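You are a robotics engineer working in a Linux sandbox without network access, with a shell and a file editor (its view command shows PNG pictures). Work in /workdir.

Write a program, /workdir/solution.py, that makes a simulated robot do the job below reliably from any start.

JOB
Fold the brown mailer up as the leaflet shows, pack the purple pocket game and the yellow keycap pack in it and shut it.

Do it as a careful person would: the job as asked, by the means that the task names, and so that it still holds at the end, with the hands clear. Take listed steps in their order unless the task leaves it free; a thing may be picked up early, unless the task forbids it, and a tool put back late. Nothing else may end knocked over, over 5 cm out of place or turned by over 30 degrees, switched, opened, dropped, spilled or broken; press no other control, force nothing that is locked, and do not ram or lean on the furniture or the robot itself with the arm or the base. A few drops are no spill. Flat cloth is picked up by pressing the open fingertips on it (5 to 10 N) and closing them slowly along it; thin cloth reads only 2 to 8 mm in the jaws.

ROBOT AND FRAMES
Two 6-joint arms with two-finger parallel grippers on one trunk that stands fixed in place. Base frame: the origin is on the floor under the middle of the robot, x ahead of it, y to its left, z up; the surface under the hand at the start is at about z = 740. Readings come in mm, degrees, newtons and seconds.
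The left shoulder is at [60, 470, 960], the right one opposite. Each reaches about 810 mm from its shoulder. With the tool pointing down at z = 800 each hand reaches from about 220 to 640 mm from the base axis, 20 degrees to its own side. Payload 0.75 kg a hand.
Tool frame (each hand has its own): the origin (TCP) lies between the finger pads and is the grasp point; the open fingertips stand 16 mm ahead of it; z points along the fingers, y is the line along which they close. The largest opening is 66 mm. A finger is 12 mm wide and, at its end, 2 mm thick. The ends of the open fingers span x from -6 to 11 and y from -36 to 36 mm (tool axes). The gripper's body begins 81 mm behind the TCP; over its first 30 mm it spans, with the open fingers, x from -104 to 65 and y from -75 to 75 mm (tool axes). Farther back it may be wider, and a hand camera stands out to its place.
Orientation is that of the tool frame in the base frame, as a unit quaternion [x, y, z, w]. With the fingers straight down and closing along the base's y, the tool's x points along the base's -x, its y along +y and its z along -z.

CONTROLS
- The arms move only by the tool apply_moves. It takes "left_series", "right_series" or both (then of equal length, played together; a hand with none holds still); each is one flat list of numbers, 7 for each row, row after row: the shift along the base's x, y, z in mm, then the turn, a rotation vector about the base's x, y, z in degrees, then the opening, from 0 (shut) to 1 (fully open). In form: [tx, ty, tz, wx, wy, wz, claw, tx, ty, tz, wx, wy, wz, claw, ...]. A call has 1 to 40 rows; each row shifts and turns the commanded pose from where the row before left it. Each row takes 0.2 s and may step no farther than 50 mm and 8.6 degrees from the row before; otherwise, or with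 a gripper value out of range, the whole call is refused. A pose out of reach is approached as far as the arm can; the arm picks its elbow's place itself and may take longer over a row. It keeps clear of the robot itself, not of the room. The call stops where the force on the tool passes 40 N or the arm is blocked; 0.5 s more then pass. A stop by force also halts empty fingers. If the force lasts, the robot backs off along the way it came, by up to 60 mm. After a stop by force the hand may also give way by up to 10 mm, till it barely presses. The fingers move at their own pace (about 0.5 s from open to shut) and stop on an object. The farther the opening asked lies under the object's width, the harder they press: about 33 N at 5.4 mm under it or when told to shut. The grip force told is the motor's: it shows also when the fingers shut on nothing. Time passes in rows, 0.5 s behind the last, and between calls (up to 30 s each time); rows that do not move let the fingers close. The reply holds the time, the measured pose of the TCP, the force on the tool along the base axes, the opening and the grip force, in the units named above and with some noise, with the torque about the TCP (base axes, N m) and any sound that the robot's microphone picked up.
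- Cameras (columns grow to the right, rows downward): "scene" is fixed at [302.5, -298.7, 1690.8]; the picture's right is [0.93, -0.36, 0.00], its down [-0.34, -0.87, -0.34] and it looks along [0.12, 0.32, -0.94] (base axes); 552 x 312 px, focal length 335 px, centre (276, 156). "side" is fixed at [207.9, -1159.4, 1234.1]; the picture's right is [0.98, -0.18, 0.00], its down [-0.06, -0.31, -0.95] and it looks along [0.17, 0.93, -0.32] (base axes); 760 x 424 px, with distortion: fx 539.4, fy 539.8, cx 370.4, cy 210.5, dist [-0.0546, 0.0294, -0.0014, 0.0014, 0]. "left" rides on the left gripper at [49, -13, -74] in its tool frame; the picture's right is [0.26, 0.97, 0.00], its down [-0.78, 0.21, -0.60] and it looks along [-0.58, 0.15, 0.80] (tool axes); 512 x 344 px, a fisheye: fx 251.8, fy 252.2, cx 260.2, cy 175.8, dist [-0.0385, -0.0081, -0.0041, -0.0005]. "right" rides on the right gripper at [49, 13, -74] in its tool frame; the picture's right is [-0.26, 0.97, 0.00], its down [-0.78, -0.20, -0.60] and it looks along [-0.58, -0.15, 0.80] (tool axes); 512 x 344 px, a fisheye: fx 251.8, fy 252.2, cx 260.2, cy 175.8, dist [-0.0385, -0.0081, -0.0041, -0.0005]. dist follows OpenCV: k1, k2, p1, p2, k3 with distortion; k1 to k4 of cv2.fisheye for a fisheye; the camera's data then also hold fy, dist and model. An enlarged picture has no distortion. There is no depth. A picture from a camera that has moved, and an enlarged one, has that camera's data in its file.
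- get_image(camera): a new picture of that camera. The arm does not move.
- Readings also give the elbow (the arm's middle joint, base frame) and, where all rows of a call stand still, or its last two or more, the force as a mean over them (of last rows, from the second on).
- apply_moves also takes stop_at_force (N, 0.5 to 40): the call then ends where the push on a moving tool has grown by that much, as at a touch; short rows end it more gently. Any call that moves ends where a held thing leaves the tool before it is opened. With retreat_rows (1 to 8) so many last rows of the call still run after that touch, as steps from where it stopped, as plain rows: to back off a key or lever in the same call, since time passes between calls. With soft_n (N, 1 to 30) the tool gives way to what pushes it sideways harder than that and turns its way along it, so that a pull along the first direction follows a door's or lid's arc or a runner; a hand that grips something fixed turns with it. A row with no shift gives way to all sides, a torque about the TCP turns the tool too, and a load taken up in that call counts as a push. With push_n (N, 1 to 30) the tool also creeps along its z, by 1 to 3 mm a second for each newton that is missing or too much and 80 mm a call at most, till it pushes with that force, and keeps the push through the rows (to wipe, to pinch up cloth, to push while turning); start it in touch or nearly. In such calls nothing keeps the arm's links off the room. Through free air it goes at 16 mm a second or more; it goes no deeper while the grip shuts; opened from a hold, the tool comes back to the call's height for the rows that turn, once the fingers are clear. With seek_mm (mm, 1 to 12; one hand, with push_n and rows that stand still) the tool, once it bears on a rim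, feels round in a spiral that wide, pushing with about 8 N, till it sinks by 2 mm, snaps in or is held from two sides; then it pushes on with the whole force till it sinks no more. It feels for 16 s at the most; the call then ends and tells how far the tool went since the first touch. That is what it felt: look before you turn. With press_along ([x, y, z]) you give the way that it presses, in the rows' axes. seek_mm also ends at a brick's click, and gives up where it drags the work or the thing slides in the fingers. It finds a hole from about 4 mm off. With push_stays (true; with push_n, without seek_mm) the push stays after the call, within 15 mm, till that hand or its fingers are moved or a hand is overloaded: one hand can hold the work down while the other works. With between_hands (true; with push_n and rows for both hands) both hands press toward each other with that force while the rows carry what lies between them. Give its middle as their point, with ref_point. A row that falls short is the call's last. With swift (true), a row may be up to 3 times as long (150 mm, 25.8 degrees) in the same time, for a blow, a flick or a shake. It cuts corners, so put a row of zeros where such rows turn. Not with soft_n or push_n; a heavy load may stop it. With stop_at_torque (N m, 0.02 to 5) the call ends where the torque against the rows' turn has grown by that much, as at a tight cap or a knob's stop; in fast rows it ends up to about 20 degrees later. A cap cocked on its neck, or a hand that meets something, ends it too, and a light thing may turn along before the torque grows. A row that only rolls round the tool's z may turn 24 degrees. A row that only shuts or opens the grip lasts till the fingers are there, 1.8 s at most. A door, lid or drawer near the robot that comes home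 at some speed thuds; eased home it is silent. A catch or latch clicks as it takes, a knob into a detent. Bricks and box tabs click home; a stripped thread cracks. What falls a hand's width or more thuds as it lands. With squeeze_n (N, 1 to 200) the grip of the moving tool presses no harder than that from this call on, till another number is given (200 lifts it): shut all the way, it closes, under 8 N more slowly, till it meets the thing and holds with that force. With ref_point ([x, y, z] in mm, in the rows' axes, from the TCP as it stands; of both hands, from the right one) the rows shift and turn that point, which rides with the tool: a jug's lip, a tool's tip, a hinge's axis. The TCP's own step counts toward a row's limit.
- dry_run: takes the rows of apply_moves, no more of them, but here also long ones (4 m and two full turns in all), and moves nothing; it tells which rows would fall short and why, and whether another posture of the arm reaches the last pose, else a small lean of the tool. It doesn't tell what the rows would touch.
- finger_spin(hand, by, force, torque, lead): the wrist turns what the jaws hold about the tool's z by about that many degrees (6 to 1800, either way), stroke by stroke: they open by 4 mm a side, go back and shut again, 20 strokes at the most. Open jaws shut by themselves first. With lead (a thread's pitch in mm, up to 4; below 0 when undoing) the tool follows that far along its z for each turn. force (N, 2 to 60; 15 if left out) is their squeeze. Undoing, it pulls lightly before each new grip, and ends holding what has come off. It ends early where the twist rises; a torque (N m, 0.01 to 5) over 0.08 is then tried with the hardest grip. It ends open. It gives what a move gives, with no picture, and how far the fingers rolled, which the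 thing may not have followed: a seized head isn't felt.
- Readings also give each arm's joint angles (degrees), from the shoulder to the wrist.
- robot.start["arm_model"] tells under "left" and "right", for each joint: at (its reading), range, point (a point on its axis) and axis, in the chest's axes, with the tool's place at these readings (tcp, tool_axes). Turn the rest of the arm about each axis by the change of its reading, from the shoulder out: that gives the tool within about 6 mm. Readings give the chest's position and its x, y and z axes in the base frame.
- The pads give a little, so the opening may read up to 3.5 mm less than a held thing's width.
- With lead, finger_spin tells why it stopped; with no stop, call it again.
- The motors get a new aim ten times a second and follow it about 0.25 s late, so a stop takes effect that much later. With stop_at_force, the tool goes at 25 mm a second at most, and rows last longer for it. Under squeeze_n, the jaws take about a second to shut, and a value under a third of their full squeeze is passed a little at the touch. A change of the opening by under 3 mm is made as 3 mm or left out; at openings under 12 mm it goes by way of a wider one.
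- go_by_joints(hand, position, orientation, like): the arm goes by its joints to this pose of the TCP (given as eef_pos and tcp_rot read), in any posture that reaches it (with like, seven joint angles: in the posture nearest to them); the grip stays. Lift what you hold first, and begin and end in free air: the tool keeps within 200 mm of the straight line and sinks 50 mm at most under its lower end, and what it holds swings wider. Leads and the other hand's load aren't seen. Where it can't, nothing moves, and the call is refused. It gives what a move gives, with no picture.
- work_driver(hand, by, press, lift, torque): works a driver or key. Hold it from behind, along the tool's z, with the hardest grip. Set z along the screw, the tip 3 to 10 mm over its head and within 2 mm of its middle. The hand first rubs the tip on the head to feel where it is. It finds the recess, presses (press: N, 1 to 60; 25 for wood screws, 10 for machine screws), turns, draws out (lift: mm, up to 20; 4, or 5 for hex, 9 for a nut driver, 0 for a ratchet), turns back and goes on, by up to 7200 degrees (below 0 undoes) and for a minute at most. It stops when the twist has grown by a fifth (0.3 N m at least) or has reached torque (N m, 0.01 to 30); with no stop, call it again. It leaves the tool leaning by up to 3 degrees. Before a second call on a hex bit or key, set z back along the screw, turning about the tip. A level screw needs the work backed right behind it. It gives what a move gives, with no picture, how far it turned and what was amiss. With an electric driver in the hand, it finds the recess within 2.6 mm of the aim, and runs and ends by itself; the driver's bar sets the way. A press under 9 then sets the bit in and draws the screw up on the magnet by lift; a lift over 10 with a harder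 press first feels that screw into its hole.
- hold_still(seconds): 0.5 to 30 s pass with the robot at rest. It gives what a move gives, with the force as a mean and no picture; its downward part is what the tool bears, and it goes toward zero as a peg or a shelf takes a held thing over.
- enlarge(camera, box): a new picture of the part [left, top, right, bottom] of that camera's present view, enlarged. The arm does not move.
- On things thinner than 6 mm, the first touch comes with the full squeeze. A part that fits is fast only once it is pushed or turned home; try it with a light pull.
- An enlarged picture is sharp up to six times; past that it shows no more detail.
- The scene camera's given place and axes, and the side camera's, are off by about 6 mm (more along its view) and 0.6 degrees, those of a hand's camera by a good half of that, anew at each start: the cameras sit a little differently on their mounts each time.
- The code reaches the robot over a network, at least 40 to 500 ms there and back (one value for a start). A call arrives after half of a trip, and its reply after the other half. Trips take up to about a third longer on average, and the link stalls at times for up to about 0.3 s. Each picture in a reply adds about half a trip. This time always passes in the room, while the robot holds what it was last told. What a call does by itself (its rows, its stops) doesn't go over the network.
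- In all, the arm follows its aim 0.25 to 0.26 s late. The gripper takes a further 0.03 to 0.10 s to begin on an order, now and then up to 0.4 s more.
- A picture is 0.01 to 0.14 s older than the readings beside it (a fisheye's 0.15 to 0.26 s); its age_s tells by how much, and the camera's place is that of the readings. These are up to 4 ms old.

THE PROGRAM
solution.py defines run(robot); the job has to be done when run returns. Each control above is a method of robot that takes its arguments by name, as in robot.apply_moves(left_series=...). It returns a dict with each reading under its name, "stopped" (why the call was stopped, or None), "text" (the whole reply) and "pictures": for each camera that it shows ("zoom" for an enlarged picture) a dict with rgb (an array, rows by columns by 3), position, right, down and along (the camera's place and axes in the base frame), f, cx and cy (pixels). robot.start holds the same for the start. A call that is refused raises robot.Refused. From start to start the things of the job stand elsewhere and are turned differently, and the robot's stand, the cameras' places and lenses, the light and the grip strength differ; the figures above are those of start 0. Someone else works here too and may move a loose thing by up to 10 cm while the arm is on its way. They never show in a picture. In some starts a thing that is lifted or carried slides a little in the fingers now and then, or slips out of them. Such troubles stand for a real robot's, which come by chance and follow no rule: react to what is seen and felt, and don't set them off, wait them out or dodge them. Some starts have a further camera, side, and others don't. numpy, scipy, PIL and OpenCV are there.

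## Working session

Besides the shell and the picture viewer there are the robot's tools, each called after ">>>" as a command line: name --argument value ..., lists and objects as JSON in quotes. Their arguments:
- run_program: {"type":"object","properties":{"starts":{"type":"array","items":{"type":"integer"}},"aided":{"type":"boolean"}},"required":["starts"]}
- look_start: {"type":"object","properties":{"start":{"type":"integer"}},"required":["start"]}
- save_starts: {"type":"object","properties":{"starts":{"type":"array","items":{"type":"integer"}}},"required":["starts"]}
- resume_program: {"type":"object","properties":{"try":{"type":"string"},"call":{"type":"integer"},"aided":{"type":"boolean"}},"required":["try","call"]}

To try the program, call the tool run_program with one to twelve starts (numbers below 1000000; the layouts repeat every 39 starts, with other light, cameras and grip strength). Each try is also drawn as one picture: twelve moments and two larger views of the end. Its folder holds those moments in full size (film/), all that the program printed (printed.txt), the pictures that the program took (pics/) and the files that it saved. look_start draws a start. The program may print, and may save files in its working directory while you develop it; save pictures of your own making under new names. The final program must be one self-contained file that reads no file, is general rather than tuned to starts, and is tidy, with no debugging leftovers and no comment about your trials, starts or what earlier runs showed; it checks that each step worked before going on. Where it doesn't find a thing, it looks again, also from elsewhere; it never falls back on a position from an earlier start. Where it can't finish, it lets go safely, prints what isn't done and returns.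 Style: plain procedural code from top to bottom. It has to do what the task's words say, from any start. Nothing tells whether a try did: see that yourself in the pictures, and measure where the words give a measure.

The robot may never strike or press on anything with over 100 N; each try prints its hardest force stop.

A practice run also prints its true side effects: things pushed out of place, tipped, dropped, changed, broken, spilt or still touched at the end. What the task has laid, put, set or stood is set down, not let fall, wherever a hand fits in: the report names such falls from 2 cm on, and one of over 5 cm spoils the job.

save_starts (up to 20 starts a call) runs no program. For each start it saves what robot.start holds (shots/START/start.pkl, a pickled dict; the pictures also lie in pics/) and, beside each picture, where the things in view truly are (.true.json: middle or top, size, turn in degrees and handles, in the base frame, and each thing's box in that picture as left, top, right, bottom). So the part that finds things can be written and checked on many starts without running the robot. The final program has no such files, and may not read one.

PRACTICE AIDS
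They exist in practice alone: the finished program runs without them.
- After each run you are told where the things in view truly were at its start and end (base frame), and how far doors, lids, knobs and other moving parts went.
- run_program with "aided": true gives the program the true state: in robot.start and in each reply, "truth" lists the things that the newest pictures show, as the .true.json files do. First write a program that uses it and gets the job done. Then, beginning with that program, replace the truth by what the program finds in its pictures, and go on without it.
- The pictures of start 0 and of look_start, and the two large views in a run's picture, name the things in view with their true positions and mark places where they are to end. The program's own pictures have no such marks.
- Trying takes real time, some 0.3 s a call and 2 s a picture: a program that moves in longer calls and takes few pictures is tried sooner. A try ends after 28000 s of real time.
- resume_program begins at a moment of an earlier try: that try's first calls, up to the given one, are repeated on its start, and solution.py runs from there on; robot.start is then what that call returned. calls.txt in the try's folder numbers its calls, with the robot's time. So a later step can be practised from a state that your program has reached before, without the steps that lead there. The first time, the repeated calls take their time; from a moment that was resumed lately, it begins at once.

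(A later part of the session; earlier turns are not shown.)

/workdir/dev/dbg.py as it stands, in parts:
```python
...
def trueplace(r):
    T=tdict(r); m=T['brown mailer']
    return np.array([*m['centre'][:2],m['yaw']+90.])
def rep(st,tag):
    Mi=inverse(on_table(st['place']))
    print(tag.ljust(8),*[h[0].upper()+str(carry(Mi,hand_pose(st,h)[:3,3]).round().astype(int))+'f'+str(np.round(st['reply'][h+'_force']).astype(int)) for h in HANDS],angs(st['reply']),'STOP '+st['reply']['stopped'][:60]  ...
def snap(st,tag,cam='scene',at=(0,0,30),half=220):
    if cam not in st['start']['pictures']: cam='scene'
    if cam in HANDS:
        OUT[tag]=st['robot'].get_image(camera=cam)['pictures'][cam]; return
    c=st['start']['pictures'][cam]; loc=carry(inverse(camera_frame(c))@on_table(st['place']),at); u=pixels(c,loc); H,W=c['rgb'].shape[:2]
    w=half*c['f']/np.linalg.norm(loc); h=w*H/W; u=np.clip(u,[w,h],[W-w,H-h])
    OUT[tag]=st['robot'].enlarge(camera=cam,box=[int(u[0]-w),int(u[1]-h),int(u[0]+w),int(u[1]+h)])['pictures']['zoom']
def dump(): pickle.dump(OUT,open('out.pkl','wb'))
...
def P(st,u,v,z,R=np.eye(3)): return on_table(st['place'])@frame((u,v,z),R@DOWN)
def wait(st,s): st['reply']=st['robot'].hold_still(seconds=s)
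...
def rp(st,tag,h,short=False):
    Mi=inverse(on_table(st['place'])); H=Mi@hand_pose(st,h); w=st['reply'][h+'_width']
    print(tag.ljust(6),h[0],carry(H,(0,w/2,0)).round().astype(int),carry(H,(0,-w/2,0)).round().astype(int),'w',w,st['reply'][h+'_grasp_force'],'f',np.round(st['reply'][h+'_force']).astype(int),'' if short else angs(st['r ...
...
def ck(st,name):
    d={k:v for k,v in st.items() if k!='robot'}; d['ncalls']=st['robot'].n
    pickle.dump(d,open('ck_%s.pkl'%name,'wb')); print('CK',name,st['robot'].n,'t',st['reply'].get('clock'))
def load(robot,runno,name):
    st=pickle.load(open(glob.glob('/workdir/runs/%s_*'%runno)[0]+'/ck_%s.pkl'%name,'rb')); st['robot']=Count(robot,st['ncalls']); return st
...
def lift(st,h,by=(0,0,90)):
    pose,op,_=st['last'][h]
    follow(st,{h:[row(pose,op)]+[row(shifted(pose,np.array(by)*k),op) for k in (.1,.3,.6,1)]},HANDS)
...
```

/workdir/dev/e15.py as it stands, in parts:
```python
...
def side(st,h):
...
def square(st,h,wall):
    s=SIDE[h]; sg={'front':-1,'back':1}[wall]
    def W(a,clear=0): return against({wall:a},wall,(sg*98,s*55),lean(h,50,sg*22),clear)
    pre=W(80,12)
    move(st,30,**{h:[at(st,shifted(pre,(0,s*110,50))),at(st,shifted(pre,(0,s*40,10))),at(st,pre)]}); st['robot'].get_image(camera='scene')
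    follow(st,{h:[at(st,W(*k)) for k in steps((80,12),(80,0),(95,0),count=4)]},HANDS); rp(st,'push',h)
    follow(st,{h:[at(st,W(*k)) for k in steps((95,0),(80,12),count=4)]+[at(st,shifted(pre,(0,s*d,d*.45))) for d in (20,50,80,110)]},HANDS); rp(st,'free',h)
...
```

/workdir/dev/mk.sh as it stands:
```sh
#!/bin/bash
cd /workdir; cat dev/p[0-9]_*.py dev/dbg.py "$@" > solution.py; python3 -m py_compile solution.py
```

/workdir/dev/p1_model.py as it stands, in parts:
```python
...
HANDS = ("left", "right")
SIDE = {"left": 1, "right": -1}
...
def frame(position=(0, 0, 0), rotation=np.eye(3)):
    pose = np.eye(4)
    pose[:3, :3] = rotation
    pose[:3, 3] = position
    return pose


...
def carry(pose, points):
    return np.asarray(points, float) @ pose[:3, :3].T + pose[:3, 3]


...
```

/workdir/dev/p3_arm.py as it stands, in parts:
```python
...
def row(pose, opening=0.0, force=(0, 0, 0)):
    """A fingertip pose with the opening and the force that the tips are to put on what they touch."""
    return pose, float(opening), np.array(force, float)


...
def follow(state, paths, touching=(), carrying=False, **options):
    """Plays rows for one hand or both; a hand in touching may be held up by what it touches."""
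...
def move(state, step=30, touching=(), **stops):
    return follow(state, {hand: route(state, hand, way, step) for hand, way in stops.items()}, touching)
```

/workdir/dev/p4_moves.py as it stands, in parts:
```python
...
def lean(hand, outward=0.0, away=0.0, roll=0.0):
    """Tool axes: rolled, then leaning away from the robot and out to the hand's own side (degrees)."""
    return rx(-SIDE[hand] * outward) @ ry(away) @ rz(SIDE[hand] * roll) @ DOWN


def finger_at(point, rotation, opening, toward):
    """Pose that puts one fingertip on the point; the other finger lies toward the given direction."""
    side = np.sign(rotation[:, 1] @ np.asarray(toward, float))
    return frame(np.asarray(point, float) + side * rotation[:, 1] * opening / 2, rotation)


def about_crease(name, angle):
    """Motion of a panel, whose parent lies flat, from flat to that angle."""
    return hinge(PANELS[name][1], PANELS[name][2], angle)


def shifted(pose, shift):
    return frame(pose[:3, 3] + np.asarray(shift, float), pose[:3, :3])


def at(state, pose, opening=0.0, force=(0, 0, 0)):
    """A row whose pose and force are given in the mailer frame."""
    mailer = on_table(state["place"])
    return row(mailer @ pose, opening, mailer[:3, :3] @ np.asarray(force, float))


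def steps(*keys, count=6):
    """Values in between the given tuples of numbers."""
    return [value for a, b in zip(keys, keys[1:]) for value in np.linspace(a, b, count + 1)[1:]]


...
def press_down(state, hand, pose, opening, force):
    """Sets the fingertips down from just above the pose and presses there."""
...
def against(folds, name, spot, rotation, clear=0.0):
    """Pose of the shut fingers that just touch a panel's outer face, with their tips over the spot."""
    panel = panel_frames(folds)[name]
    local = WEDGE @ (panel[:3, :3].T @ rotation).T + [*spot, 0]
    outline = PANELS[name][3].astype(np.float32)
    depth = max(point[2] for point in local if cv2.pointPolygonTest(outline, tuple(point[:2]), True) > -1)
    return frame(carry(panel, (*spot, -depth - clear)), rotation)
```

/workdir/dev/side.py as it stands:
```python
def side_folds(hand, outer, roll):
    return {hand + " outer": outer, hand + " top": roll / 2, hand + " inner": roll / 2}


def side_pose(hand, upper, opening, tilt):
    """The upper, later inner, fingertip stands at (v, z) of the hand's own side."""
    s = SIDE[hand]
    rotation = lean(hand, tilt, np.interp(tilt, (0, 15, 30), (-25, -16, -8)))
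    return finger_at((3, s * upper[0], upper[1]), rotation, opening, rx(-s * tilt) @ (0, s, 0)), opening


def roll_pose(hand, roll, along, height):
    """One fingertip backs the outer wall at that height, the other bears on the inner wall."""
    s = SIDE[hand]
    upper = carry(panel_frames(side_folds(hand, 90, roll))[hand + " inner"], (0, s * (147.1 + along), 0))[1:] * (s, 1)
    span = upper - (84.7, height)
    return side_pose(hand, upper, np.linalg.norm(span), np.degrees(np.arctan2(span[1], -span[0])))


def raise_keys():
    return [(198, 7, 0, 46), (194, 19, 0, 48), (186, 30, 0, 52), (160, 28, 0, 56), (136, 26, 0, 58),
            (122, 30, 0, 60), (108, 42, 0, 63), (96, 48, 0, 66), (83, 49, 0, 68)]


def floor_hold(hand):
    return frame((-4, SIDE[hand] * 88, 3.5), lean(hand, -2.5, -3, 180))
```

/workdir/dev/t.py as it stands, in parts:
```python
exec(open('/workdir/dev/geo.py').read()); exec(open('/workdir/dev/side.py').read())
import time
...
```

>>> resume_program --try "035_start20" --call 115 --aided true

```text
start 20: the program ran to its end; ended at 361 s after 10 calls; force stops 0; side effects: mailer is still touched; mailer left inner is still touched; picture: runs/036_start20/film.png
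truly, at the start (base frame, mm): brown mailer middle [316.0, -14.0, 741.0], turned -88.0 degrees; purple pocket game middle [437.0, 232.0, 748.0], turned 35.0 degrees; brown mailer inside top [320.0, -14.0, 743.0], turned -88.0 degrees; yellow keycap pack middle [402.0, -379.0, 748.0], turned -41.0 degrees; brown mailer left outer wall middle [313.0, 98.0, 741.0], turned to -0.0 degrees (shut 90.0, open 0.0); brown mailer left wall top middle [312.0, 130.0, 741.0], turned to 0.0 degrees (shut 90.0, open 0.0); brown mailer left inner wall middle [311.0, 161.0, 741.0], turned to 0.0 degrees (shut 90.0, open 0.0); brown mailer left back ear middle [392.0, 91.0, 741.0], turned to 0.0 degrees (shut 90.0, open 0.0); brown mailer right inner wall middle [321.0, -189.0, 741.0], turned to 0.0 degrees (shut 90.0, open 0.0); brown mailer left front ear middle [233.0, 86.0, 741.0], turned to -0.0 degrees (shut 90.0, open 0.0); brown mailer right wall top middle [320.0, -158.0, 741.0], turned to 0.0 degrees (shut 90.0, open 0.0); brown mailer right back ear middle [399.0, -115.0, 741.0], turned to 0.0 degrees (shut 90.0, open 0.0); brown mailer back wall middle [397.0, -12.0, 741.0], turned to -0.0 degrees (shut 90.0, open 0.0); brown mailer left lid wing middle [474.0, 83.0, 741.0], turned to 0.0 degrees (shut 90.0, open 0.0); brown mailer right outer wall middle [319.0, -126.0, 741.0], turned to -0.0 degrees (shut 90.0, open 0.0); brown mailer right lid wing middle [480.0, -102.0, 741.0], turned to 0.0 degrees (shut 90.0, open 0.0)
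truly, at the end (base frame, mm): brown mailer middle [381.0, -8.0, 741.0], turned -86.0 degrees; purple pocket game middle [437.0, 232.0, 748.0], turned 35.0 degrees; brown mailer inside top [385.0, -8.0, 743.0], turned -86.0 degrees; yellow keycap pack middle [402.0, -379.0, 748.0], turned -41.0 degrees; brown mailer left wall top middle [376.0, 74.0, 801.0], turned to 53.4 degrees (shut 90.0, open 0.0); brown mailer left inner wall middle [377.0, 58.0, 778.0], turned to 100.5 degrees (shut 90.0, open 0.0); brown mailer left outer wall middle [376.0, 76.0, 770.0], turned to 88.3 degrees (shut 90.0, open 0.0); brown mailer right front ear middle [352.0, -97.0, 772.0], turned to 73.0 degrees (shut 90.0, open 0.0); brown mailer right outer wall middle [389.0, -120.0, 742.0], turned to 0.8 degrees (shut 90.0, open 0.0); brown mailer right back ear middle [421.0, -90.0, 772.0], turned to 78.3 degrees (shut 90.0, open 0.0); brown mailer left back ear middle [410.0, 74.0, 772.0], turned to 89.1 degrees (shut 90.0, open 0.0); brown mailer left front ear middle [342.0, 70.0, 772.0], turned to 89.1 degrees (shut 90.0, open 0.0); brown mailer right wall top middle [391.0, -152.0, 742.0], turned to 1.0 degrees (shut 90.0, open 0.0); brown mailer left lid wing middle [446.0, 89.0, 848.0], turned to -1.3 degrees (shut 90.0, open 0.0); brown mailer right inner wall middle [393.0, -183.0, 743.0], turned to -0.0 degrees (shut 90.0, open 0.0); brown mailer front wall middle [325.0, -12.0, 769.0], turned to 81.1 degrees (shut 90.0, open 0.0)
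truly, parts that move: brown mailer left outer wall turns from 90 (shut) to 0 (open) degrees: -0 at the start, -0.1 to 91.1 on the way, 88.3 at the end; brown mailer left wall top turns from 90 (shut) to 0 (open) degrees: 0 at the start, -0.5 to 68.3 on the way, 53.4 at the end; brown mailer left inner wall turns from 90 (shut) to 0 (open) degrees: 0 at the start, 0 to 116.1 on the way, 100.5 at the end; brown mailer left back ear turns from 90 (shut) to 0 (open) degrees: 0 at the start, 0 to 94.4 on the way, 89.1 at the end; brown mailer right inner wall turns from 90 (shut) to 0 (open) degrees: 0 at the start, 0 to 0 on the way, -0 at the end; brown mailer left front ear turns from 90 (shut) to 0 (open) degrees: -0 at the start, -0 to 95 on the way, 89.1 at the end; brown mailer right wall top turns from 90 (shut) to 0 (open) degrees: 0 at the start, 0 to 1.3 on the way, 1 at the end; brown mailer right back ear turns from 90 (shut) to 0 (open) degrees: 0 at the start, 0 to 78.4 on the way, 78.3 at the end
172    l [ 5 84 38] [ 5 70 37] w 14.1 2.4 f [ 2 -4 -3] [16] [382  -8 742] 3.0 t0 F:81 lfe:89 lbe:89 lo:89 lt:64 li:105 lw:-1 rfe:73 rbe:78 rt:1 
       r [  -3 -111    4] [ -3 -52   2] w 59.7 0.1 f [4 5 2]  
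pinch  l [ 6 82 39] [ 6 73 39] w 8.6 10.8 f [ 2 -4 -4] [16] [382  -9 743] 3.0 t1 F:81 lfe:89 lbe:89 lo:90 lt:63 li:116 lw:-1 rfe:73 rbe:78 ro:0 rt:1 
CK a 118 t 347.8
f6     l [ 4 83 37] [ 4 75 37] w 8.6 10.4 f [0 0 0] [16] [381  -8 741] 4.0 t0 F:81 lfe:89 lbe:89 lo:90 lt:63 li:116 lw:-1 rfe:73 rbe:78 ro:0 rt:1 

f12    l [ 4 84 37] [ 4 75 37] w 8.6 10.3 f [ 1 -2  2] [16] [381  -8 741] 4.0 t0 F:81 lfe:89 lbe:89 lo:90 lt:63 li:116 lw:-1 rfe:73 rbe:78 ro:0 rt:1 

f18    l [ 3 83 37] [ 3 74 37] w 8.6 10.9 f [ 2 -5 10] [16] [381  -8 741] 4.0 t0 F:81 lfe:89 lbe:89 lo:90 lt:63 li:116 lw:-1 rfe:73 rbe:78 ro:0 rt:1 

f24    l [ 3 84 35] [ 3 75 35] w 8.6 10.4 f [  6 -11   9] [16] [381  -8 741] 4.0 t0 F:81 lfe:89 lbe:89 lo:90 lt:63 li:115 lw:-1 rfe:73 rbe:78 ro:0 rt:1 

wait   l [ 2 84 34] [ 2 76 34] w 8.6 10.6 f [  6 -10  10] [16] [381  -7 741] 4.0 t0 F:81 lfe:89 lbe:89 lo:90 lt:64 li:115 lw:-1 rfe:73 rbe:78 ro:0 rt:1 
clock: 357.6
left_eef_pos: [367.3, 67.5, 790.6]
left_tcp_rot: [-0.051, 0.975, -0.015, 0.215]
left_force: [6.0, -10.5, 9.8]
left_mean force: [6.08, -10.39, 9.98]
left_wrist_torque: [0.05, -0.07, 0.1]
left_width: 8.6
left_grasp_force: 10.6
left_joint angles: [60.9, 37.1, 0.0, 92.6, -32.8, 42.2, 89.9]

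open   l [ 7 86 41] [ 7 64 41] w 22.6 0.5 f [ 4 -7 -1] [16] [381  -8 741] 4.0 t0 F:81 lfe:89 lbe:89 lo:88 lt:53 li:100 lw:-1 rfe:73 rbe:78 ro:0 rt:1 
CK b 125 t 360.6
```

```bash
cd /workdir
python3 - <<'E'
s=open('dev/side.py').read()
a=s.index('def raise_keys'); b=s.index('def floor_hold')
s=s[:a]+'''def raise_keys():
    return [(198, 5, 0, 48), (195, 14, 0, 50), (189, 22, 0, 53), (165, 20, 0, 53), (135, 16, 0, 52),
            (118, 20, 0, 54), (106, 36, 0, 60), (95, 45, 0, 65), (83, 48, 0, 68)]


'''+s[b:]
open('dev/side.py','w').write(s)
E
cat > dev/e14.py <<'E'
def ear(st,h,wall,F,top=158):
    s=SIDE[h]; name=h+' '+wall+' ear'; sg={'front':-1,'back':1}[wall]
    def A(a,r,clear=0):
        away=np.interp(a,(50,150),{'front':(-15,16),'back':(-12,-24)}[wall])
        return against({**F,name:a},name,(sg*(52.5+r),s*119),lean(h,np.interp(a,(90,150),(46,30)),away),clear)
    pre=shifted(A(-12,22,10),(0,s*45,35))
    move(st,30,**{h:[at(st,frame((-40 if wall=='front' else 10,s*180,130),pre[:3,:3]),0),at(st,pre,0),at(st,A(-12,22,10),0)]})
    st['robot'].get_image(camera='scene')
    follow(st,{h:[at(st,A(*k)) for k in steps((-12,22,10),(-12,22,0),count=2)+steps((-12,22,0),(75,22,0),(top,14,0),count=9)]},HANDS); rp(st,'top',h); print(carry(A(top,14),(0,0,0)).round())
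    wait(st,4)
    follow(st,{h:[at(st,A(*k)) for k in steps((top,14),(116,28),(116,12),count=5)]},HANDS); rp(st,'drag',h)
    follow(st,{h:[at(st,A(*k)) for k in steps((116,12,0),(80,12,4),count=5)]+[at(st,shifted(A(80,12,4),(0,s*d,d*.8))) for d in (15,40,70)]},HANDS); rp(st,'free',h)
def hold(st,h,force=26):
    s=SIDE[h]; H=frame((0,s*134,2),lean(h,33,0,90))
    move(st,30,**{h:[at(st,shifted(H,(0,s*40,90)),60),at(st,shifted(H,(0,0,25)),60)]}); press_down(st,h,H,60,force); rp(st,'hold',h)
def run(robot):
    st=load(robot,'033','b'); p=lambda *a: P(st,*a)
    try:
        st['place']=trueplace(st['reply']); F={'front':85,'back':86}
        for wall in ('front','back'): ear(st,'right',wall,F)
        hold(st,'right',18); lift(st,'left',(0,40,90)); ck(st,'a')
        for wall in ('front','back'): ear(st,'left',wall,F)
        move(st,left=[at(st,frame((-40,260,150),lean('left',20)))])
        snap(st,'free','scene',(0,0,30),170); wait(st,.5); rep(st,'end')
        ck(st,'b')
    finally: dump()
E
dev/mk.sh dev/e14.py
```

```text
(no output)
```

>>> resume_program --try "033_start20" --call 62 --aided true

```text
start 20: the program ran to its end; ended at 263 s after 30 calls; force stops 0; side effects: mailer right side is still touched; picture: runs/037_start20/film.png
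truly, at the start (base frame, mm): brown mailer middle [316.0, -14.0, 741.0], turned -88.0 degrees; purple pocket game middle [437.0, 232.0, 748.0], turned 35.0 degrees; brown mailer inside top [320.0, -14.0, 743.0], turned -88.0 degrees; yellow keycap pack middle [402.0, -379.0, 748.0], turned -41.0 degrees; brown mailer left outer wall middle [313.0, 98.0, 741.0], turned to -0.0 degrees (shut 90.0, open 0.0); brown mailer left wall top middle [312.0, 130.0, 741.0], turned to 0.0 degrees (shut 90.0, open 0.0); brown mailer left inner wall middle [311.0, 161.0, 741.0], turned to 0.0 degrees (shut 90.0, open 0.0); brown mailer left back ear middle [392.0, 91.0, 741.0], turned to 0.0 degrees (shut 90.0, open 0.0); brown mailer right inner wall middle [321.0, -189.0, 741.0], turned to 0.0 degrees (shut 90.0, open 0.0); brown mailer left front ear middle [233.0, 86.0, 741.0], turned to -0.0 degrees (shut 90.0, open 0.0); brown mailer right wall top middle [320.0, -158.0, 741.0], turned to 0.0 degrees (shut 90.0, open 0.0); brown mailer right back ear middle [399.0, -115.0, 741.0], turned to 0.0 degrees (shut 90.0, open 0.0); brown mailer back wall middle [397.0, -12.0, 741.0], turned to -0.0 degrees (shut 90.0, open 0.0); brown mailer left lid wing middle [474.0, 83.0, 741.0], turned to 0.0 degrees (shut 90.0, open 0.0); brown mailer right outer wall middle [319.0, -126.0, 741.0], turned to -0.0 degrees (shut 90.0, open 0.0); brown mailer right lid wing middle [480.0, -102.0, 741.0], turned to 0.0 degrees (shut 90.0, open 0.0)
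truly, at the end (base frame, mm): brown mailer middle [380.0, -3.0, 742.0], turned -85.0 degrees; purple pocket game middle [437.0, 232.0, 748.0], turned 35.0 degrees; brown mailer inside top [384.0, -3.0, 743.0], turned -85.0 degrees; yellow keycap pack middle [402.0, -379.0, 748.0], turned -41.0 degrees; brown mailer right wall top middle [393.0, -147.0, 741.0], turned to 1.4 degrees (shut 90.0, open 0.0); brown mailer right inner wall middle [396.0, -178.0, 742.0], turned to -0.0 degrees (shut 90.0, open 0.0); brown mailer right outer wall middle [390.0, -115.0, 741.0], turned to -0.1 degrees (shut 90.0, open 0.0); brown mailer right front ear middle [351.0, -91.0, 773.0], turned to 78.4 degrees (shut 90.0, open 0.0); brown mailer right back ear middle [423.0, -80.0, 773.0], turned to 88.1 degrees (shut 90.0, open 0.0); brown mailer right lid wing middle [453.0, -88.0, 850.0], turned to 27.3 degrees (shut 90.0, open 0.0); brown mailer back wall middle [439.0, 2.0, 770.0], turned to 78.1 degrees (shut 90.0, open 0.0); brown mailer front wall middle [321.0, -8.0, 769.0], turned to 76.1 degrees (shut 90.0, open 0.0); brown mailer lid middle [454.0, 3.0, 847.0], turned to 1.1 degrees (shut 90.0, open 0.0); brown mailer left inner wall middle [365.0, 171.0, 742.0], turned to 0.5 degrees (shut 90.0, open 0.0); brown mailer left wall top middle [368.0, 140.0, 742.0], turned to 0.8 degrees (shut 90.0, open 0.0); brown mailer left front ear middle [332.0, 85.0, 773.0], turned to 58.3 degrees (shut 90.0, open 0.0)
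truly, parts that move: brown mailer left outer wall turns from 90 (shut) to 0 (open) degrees: -0 at the start, -0.8 to 1.3 on the way, 0 at the end; brown mailer left wall top turns from 90 (shut) to 0 (open) degrees: 0 at the start, 0 to 1.2 on the way, 0.8 at the end; brown mailer left inner wall turns from 90 (shut) to 0 (open) degrees: 0 at the start, 0 to 0.6 on the way, 0.5 at the end; brown mailer left back ear turns from 90 (shut) to 0 (open) degrees: 0 at the start, -11.3 to 130.6 on the way, 71.5 at the end; brown mailer right inner wall turns from 90 (shut) to 0 (open) degrees: 0 at the start, 0 to 0 on the way, -0 at the end; brown mailer left front ear turns from 90 (shut) to 0 (open) degrees: -0 at the start, -6.1 to 128.5 on the way, 58.3 at the end; brown mailer right wall top turns from 90 (shut) to 0 (open) degrees: 0 at the start, 0 to 1.4 on the way, 1.4 at the end; brown mailer right back ear turns from 90 (shut) to 0 (open) degrees: 0 at the start, -11.3 to 152.1 on the way, 88.1 at the end
top    r [-25 -52  19] [-25 -52  19] w 0.0 12.5 f [-3 -8  2] [16] [380  -2 743] 5.0 t1 F:78 B:68 lfe:-6 lbe:-11 lo:1 lt:1 rfe:142 rbe:-11 
[-32. -47.  17.]
drag   r [-15 -69  16] [-15 -69  16] w 0.0 11.8 f [ 3  2 -1] [16] [380  -2 742] 5.0 t0 F:78 B:76 lfe:-6 lbe:-11 lt:1 rfe:111 rbe:-11 
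free   r [ -17 -167   71] [ -17 -167   71] w 0.0 11.5 f [ 1 -1 -1] [16] [380  -2 742] 5.0 t0 lfe:-6 lbe:-11 lt:1 lw:1 rfe:83 rbe:-11 rw:27 
top    r [ 33 -47  16] [ 33 -47  16] w 0.0 12.0 f [-1 -3  3] [16] [380  -2 741] 5.0 t0 F:78 B:77 lfe:-6 lbe:-11 lt:1 rfe:87 rbe:151 rw:27 
[ 34. -46.  17.]
drag   r [ 17 -66  15] [ 17 -66  15] w 0.0 12.2 f [ 1  0 -1] [16] [380  -2 742] 5.0 t0 B:77 lfe:-6 lbe:-11 lt:1 rfe:78 rbe:112 rw:27 
free   r [  15 -166   71] [  15 -166   71] w 0.0 11.4 f [-1  0 -2] [16] [380  -2 742] 5.0 t0 lfe:-6 lbe:-11 lt:1 lw:1 rfe:78 rbe:88 rw:27 
hold   r [  31 -134    3] [ -29 -134    2] w 59.9 0.4 f [ 2  3 16] [16] [380  -2 742] 5.0 t0 lfe:-6 lbe:-11 lt:1 lw:1 rfe:78 rbe:88 rt:1 rw:27 
CK a 77 t 219.4
top    l [-12  54  27] [-12  54  27] w 0.0 18.2 f [ 2 16  9] [16] [383  -3 749] 4.0 t6 F:80 B:80 lfe:127 lbe:-11 lo:0 lt:0 lw:2 rfe:78 rbe:88 ro:5 rt:1 
[-32.  47.  17.]
drag   l [-15  68  17] [-15  68  17] w 0.0 17.9 f [ 2  0 -1] [16] [383  -3 741] 4.0 t0 F:80 B:87 lfe:114 lbe:-11 lt:0 lw:1 rfe:78 rbe:88 rt:1 
free   l [-16 163  74] [-16 163  74] w 0.0 18.1 f [ 2  0 -1] [16] [383  -3 741] 4.0 t0 B:87 lfe:73 lbe:-11 lt:0 lw:1 rfe:78 rbe:88 rt:1 rw:27 
top    l [26 54 20] [26 54 20] w 0.0 17.9 f [-4  7  4] [16] [383  -3 742] 4.0 t0 F:80 B:80 L:1 lfe:92 lbe:129 lt:0 lw:1 rfe:78 rbe:88 rt:1 
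[34. 46. 17.]
drag   l [ 7 61 26] [ 7 61 26] w 0.0 18.2 f [3 0 3] [16] [381  -3 742] 5.0 t0 F:71 B:78 lfe:76 lbe:75 lt:0 lw:1 rfe:78 rbe:88 rt:1 
free   l [  0 174  64] [  0 174  64] w 0.0 18.7 f [ 2 -1 -2] [16] [380  -3 742] 5.0 t0 B:78 lfe:58 lbe:71 lt:0 lw:1 rfe:78 rbe:88 rt:1 rw:27 
end      L[-56 267 143]f[-1  1 -1] R[   1 -137    2]f[-1  0 17] [16] [380  -3 742] 5.0 t0 F:76 B:78 L:1 lfe:58 lt:0 lw:1 rfe:78 rbe:88 rt:1 rw:27 
CK b 92 t 263.2
```

```bash
cd /workdir
cat > dev/e16.py <<'E'
def ear(st,h,wall,F,top=138):
    s=SIDE[h]; name=h+' '+wall+' ear'; sg={'front':-1,'back':1}[wall]
    def A(a,clear=0,r=None):
        away=np.interp(a,(50,130),{'front':(-15,6),'back':(-12,-24)}[wall])
        r=r or np.interp(a,(60,top),(24,14))
        return against({**F,name:a},name,(sg*(52.5+r),s*119),lean(h,48,away),clear)
    pre=shifted(A(-25,8),(0,s*45,35))
    move(st,30,**{h:[at(st,frame((-40 if wall=='front' else 10,s*190,130),pre[:3,:3]),0),at(st,pre,0),at(st,A(-25,8),0)]})
    st['robot'].get_image(camera='scene')
    follow(st,{h:[at(st,A(*k)) for k in steps((-25,8),(-25,0),count=2)+steps((-25,0),(65,0),(top,0),count=8)]},HANDS); rp(st,'top',h)
    wait(st,4)
    follow(st,{h:[at(st,A(*k,14)) for k in steps((top,0),(65,4),count=8)]+[at(st,shifted(A(65,4,14),(0,s*d,d*.8))) for d in (15,40,70)]},HANDS)
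def hold(st,h,force=26):
    s=SIDE[h]; H=frame((0,s*134,2),lean(h,33,0,90))
    move(st,30,**{h:[at(st,shifted(H,(0,s*40,90)),60),at(st,shifted(H,(0,0,25)),60)]}); press_down(st,h,H,60,force); rp(st,'hold',h)
def run(robot):
    st=load(robot,'028','a'); p=lambda *a: P(st,*a)
    try:
        h='right'; o='left'; s=-1
        H=frame((0,-s*134,2),lean(o,33,0,90))
        follow(st,{o:[at(st,H,60,(0,0,-f)) for f in (23,26)]},HANDS)
        def B(a,clear=0,f=0): return at(st,against({'back':a},'back',(102,s*58),lean(h,np.interp(a,(90,140),(52,30)),np.interp(a,(90,140),(22,6))),clear),0,(0,0,-f))
        pre=B(77,14)
        move(st,30,**{h:[at(st,frame((-40,s*200,130),lean(h,40,0,0))),row(shifted(pre[0],(0,s*110,50))),pre]}); st['robot'].get_image(camera='scene')
        follow(st,{h:[B(*k) for k in steps((77,14),(77,0),count=3)+steps((77,0),(115,0),(138,0),count=6)]},HANDS)
        for a,f in ((146,8),(152,14),(156,19),(159,23)):
            follow(st,{h:[B(a,0,f)]*2},HANDS); rp(st,'f%d'%f,h)
        wait(st,3); rp(st,'wait',h)
        follow(st,{h:[B(*k) for k in steps((159,0,23),(140,0,0),count=3)+steps((140,0),(110,0),(88,10),count=5)]+[row(shifted(B(88,10)[0],(0,s*d,d*.4))) for d in (20,50,80,110)]},HANDS); rp(st,'free',h); ck(st,'a')
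        st['place']=trueplace(st['reply'])
        Rf=lean(h,25,-15,-90); v=-s*50
        def E(psi,d,op,out=0,dz=0): return at(st,finger_at(carry(about_crease('front',psi),(-109.5,v,0))+Rf[:,2]*d+[-out,0,dz],Rf,op,(1,0,0)),op)
        def T(r,psi,op,dz=0,f=0): return at(st,finger_at(carry(about_crease('front',psi),(-52.5-r,v,0))+[0,0,dz],Rf,op,(1,0,0)),op,(0,0,-f))
        move(st,30,**{h:[at(st,frame((-60,s*200,130),lean(h,40,0,0)),50),E(12,7,50,8,90),E(12,7,50,8,30),E(12,8,50,8)]}); st['robot'].get_image(camera='scene')
        follow(st,{h:[E(*k) for k in steps((12,8,50,8),(12,8,50,0),count=2)+steps((12,8,50,0),(45,7,50,0),count=8)]},HANDS)
        follow(st,{h:[E(*k) for k in steps((45,7,50),(72,13,50),count=7)]+[T(*k) for k in steps((44,75,50),(46,120,30),(50,140,24),count=7)]},HANDS); rp(st,'140',h)
        for a,f in ((146,8),(152,14),(156,19),(159,23)):
            follow(st,{h:[T(50,a,24,0,f)]*2},HANDS); rp(st,'f%d'%f,h)
        wait(st,3); rp(st,'wait',h)
        follow(st,{h:[T(*k) for k in steps((50,159,24,0,23),(48,141,28,0,0),count=3)+steps((48,141,28),(46,110,40),(50,80,50),count=5)]+[T(50,80,50,dz) for dz in (15,35,60)]},HANDS); rp(st,'free',h)
        ck(st,'b')
        st['place']=trueplace(st['reply']); F={'front':88,'back':88}
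        for wall in ('front','back'): ear(st,'right',wall,F)
        hold(st,'right',18); lift(st,'left',(0,40,90))
        for wall in ('front','back'): ear(st,'left',wall,F)
        move(st,left=[at(st,frame((-40,260,150),lean('left',20)))])
        snap(st,'free','scene',(0,0,30),170); wait(st,.5); rep(st,'end')
        ck(st,'c')
    finally: dump()
E
dev/mk.sh dev/side.py dev/e16.py
```

```text
(no output)
```

>>> resume_program --try "028_start20" --call 40 --aided true

```text
start 20: the program ran to its end; ended at 253 s after 46 calls; force stops 0; side effects: mailer right side is still touched; picture: runs/038_start20/film.png
truly, at the start (base frame, mm): brown mailer middle [316.0, -14.0, 741.0], turned -88.0 degrees; purple pocket game middle [437.0, 232.0, 748.0], turned 35.0 degrees; brown mailer inside top [320.0, -14.0, 743.0], turned -88.0 degrees; yellow keycap pack middle [402.0, -379.0, 748.0], turned -41.0 degrees; brown mailer left outer wall middle [313.0, 98.0, 741.0], turned to -0.0 degrees (shut 90.0, open 0.0); brown mailer left wall top middle [312.0, 130.0, 741.0], turned to 0.0 degrees (shut 90.0, open 0.0); brown mailer left inner wall middle [311.0, 161.0, 741.0], turned to 0.0 degrees (shut 90.0, open 0.0); brown mailer left back ear middle [392.0, 91.0, 741.0], turned to 0.0 degrees (shut 90.0, open 0.0); brown mailer right inner wall middle [321.0, -189.0, 741.0], turned to 0.0 degrees (shut 90.0, open 0.0); brown mailer left front ear middle [233.0, 86.0, 741.0], turned to -0.0 degrees (shut 90.0, open 0.0); brown mailer right wall top middle [320.0, -158.0, 741.0], turned to 0.0 degrees (shut 90.0, open 0.0); brown mailer right back ear middle [399.0, -115.0, 741.0], turned to 0.0 degrees (shut 90.0, open 0.0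); brown mailer back wall middle [397.0, -12.0, 741.0], turned to -0.0 degrees (shut 90.0, open 0.0); brown mailer left lid wing middle [474.0, 83.0, 741.0], turned to 0.0 degrees (shut 90.0, open 0.0); brown mailer right outer wall middle [319.0, -126.0, 741.0], turned to -0.0 degrees (shut 90.0, open 0.0); brown mailer right lid wing middle [480.0, -102.0, 741.0], turned to 0.0 degrees (shut 90.0, open 0.0)
truly, at the end (base frame, mm): brown mailer middle [380.0, -2.0, 742.0], turned -85.0 degrees; purple pocket game middle [437.0, 232.0, 748.0], turned 35.0 degrees; brown mailer inside top [384.0, -2.0, 743.0], turned -85.0 degrees; yellow keycap pack middle [402.0, -379.0, 748.0], turned -41.0 degrees; brown mailer right wall top middle [392.0, -146.0, 741.0], turned to 1.6 degrees (shut 90.0, open 0.0); brown mailer right inner wall middle [394.0, -177.0, 742.0], turned to -0.0 degrees (shut 90.0, open 0.0); brown mailer right outer wall middle [389.0, -114.0, 741.0], turned to -0.1 degrees (shut 90.0, open 0.0); brown mailer right back ear middle [420.0, -85.0, 771.0], turned to 75.6 degrees (shut 90.0, open 0.0); brown mailer right front ear middle [350.0, -93.0, 772.0], turned to 69.6 degrees (shut 90.0, open 0.0); brown mailer right lid wing middle [450.0, -89.0, 849.0], turned to 6.2 degrees (shut 90.0, open 0.0); brown mailer back wall middle [435.0, 2.0, 770.0], turned to 82.9 degrees (shut 90.0, open 0.0); brown mailer front wall middle [322.0, -7.0, 769.0], turned to 78.8 degrees (shut 90.0, open 0.0); brown mailer lid middle [445.0, 3.0, 849.0], turned to 0.7 degrees (shut 90.0, open 0.0); brown mailer left inner wall middle [365.0, 172.0, 742.0], turned to 0.5 degrees (shut 90.0, open 0.0); brown mailer left wall top middle [368.0, 141.0, 742.0], turned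 to 1.2 degrees (shut 90.0, open 0.0); brown mailer left lid wing middle [436.0, 95.0, 849.0], turned to 1.4 degrees (shut 90.0, open 0.0)
truly, parts that move: brown mailer left outer wall turns from 90 (shut) to 0 (open) degrees: -0 at the start, -0.1 to 0.2 on the way, 0 at the end; brown mailer left wall top turns from 90 (shut) to 0 (open) degrees: 0 at the start, 0 to 1.2 on the way, 1.2 at the end; brown mailer left inner wall turns from 90 (shut) to 0 (open) degrees: 0 at the start, 0 to 0.6 on the way, 0.5 at the end; brown mailer left back ear turns from 90 (shut) to 0 (open) degrees: 0 at the start, -57.1 to 135.4 on the way, 78.2 at the end; brown mailer right inner wall turns from 90 (shut) to 0 (open) degrees: 0 at the start, 0 to 0 on the way, -0 at the end; brown mailer left front ear turns from 90 (shut) to 0 (open) degrees: -0 at the start, -31.9 to 134.9 on the way, 69.9 at the end; brown mailer right wall top turns from 90 (shut) to 0 (open) degrees: 0 at the start, 0 to 1.6 on the way, 1.6 at the end; brown mailer right back ear turns from 90 (shut) to 0 (open) degrees: 0 at the start, -55 to 131 on the way, 75.6 at the end
61  31] w 0.0 18.1 f [5 5 9] [16] [379  -3 741] 5.0 t0 B:145 L:0 lfe:1 lbe:-17 lt:1 lw:1 rbe:-17 rw:6 
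f19    r [ 13 -61  28] [ 13 -61  28] w 0.0 18.1 f [ 9  6 16] [16] [379  -3 741] 5.0 t0 B:148 L:0 lfe:1 lbe:-25 lt:1 lw:1 rbe:-25 rw:6 
f23    r [ 12 -61  26] [ 12 -61  26] w 0.0 18.1 f [ 6  5 18] [16] [379  -3 741] 5.0 t0 B:151 L:0 lfe:1 lbe:-35 lt:1 lw:1 rbe:-35 rw:6 
wait   r [ 11 -61  23] [ 11 -61  23] w 0.0 18.2 f [ 5  6 20] [16] [379  -3 741] 5.0 t0 B:154 L:0 lfe:1 lbe:-57 lt:1 lw:1 rbe:-55 ro:0 rw:6 
free   r [  62 -168   88] [  62 -168   88] w 0.0 18.7 f [ 6  2 -3] [16] [379  -3 742] 5.0 t0 B:91 lfe:0 lbe:-26 lt:1 lw:1 rbe:-26 rw:6 
CK a 50 t 139.7
140    r [-21  53  36] [ 2 50 41] w 24.1 1.5 f [-4 -2  0] [16] [379  -3 741] 5.0 t0 F:134 B:91 L:0 lbe:-26 lt:1 lw:1 rw:6 
f8     r [-21  50  31] [ 2 48 36] w 23.8 0.7 f [-4  0  7] [16] [379  -3 741] 5.0 t0 F:139 B:91 L:0 lfe:-6 lbe:-26 lt:1 lw:1 rfe:-5 rw:6 
f14    r [-20  50  27] [ 3 47 32] w 23.8 0.0 f [-2  4 12] [16] [379  -3 741] 5.0 t0 F:143 B:91 L:0 lfe:-12 lbe:-26 lt:1 lw:1 rfe:-12 rw:6 
f19    r [-21  48  25] [ 2 46 29] w 23.6 0.0 f [-4  2 17] [16] [379  -3 741] 5.0 t0 F:145 B:91 L:0 lfe:-19 lbe:-26 lt:1 lw:1 rfe:-19 
f23    r [-20  47  22] [ 2 45 27] w 23.2 0.1 f [-4  4 21] [16] [379  -3 741] 5.0 t0 F:148 B:91 L:0 lfe:-26 lbe:-26 lt:1 lw:1 rfe:-26 rbe:-26 
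wait   r [-21  47  21] [ 2 45 26] w 23.2 0.0 f [-2  2 19] [16] [379  -3 741] 5.0 t0 F:149 B:91 L:0 lfe:-31 lbe:-26 lt:1 lw:1 rfe:-31 rbe:-26 
free   r [-63  49 105] [-15  44 117] w 49.8 0.1 f [ 3  4 -1] [16] [379  -3 742] 5.0 t0 F:88 B:91 L:0 lfe:-13 lbe:-26 lt:1 lw:1 rfe:-13 rw:6 
CK b 60 t 169.5
top    r [-19 -57  17] [-19 -57  17] w 0.0 12.4 f [ 2  0 -1] [16] [379  -2 742] 5.0 t0 F:81 B:91 lfe:-13 lbe:-26 lt:1 rfe:131 rbe:-26 rw:6 
top    r [ 24 -56  16] [ 24 -56  16] w 0.0 12.4 f [ 0 -1  0] [16] [379  -2 742] 5.0 t0 F:81 B:83 lfe:-13 lbe:-26 lt:1 rfe:94 rbe:130 rw:6 
hold   r [  31 -134    3] [ -29 -134    2] w 59.7 0.1 f [ 1  3 16] [16] [379  -2 742] 5.0 t0 lfe:-13 lbe:-26 lt:1 lw:1 rfe:69 rbe:75 rt:1 rw:6 
top    l [-19  56  16] [-19  56  16] w 0.0 18.2 f [ 0  0 -1] [16] [379  -2 742] 5.0 t0 F:82 B:83 lfe:134 lbe:-26 lt:1 lw:1 rfe:69 rbe:75 rt:1 
top    l [26 57 16] [26 57 16] w 0.0 18.6 f [-2  2  0] [16] [379  -2 742] 5.0 t0 F:82 B:82 lfe:91 lbe:134 lt:1 lw:1 rfe:69 rbe:75 rt:1 
end      L[-38 260 150]f[1 0 1] R[   1 -134    2]f[-2  1 16] [16] [380  -2 742] 5.0 t0 F:78 B:82 L:0 lfe:69 lt:1 lw:1 rfe:69 rbe:75 rt:1 rw:6 
CK c 86 t 253.2
```

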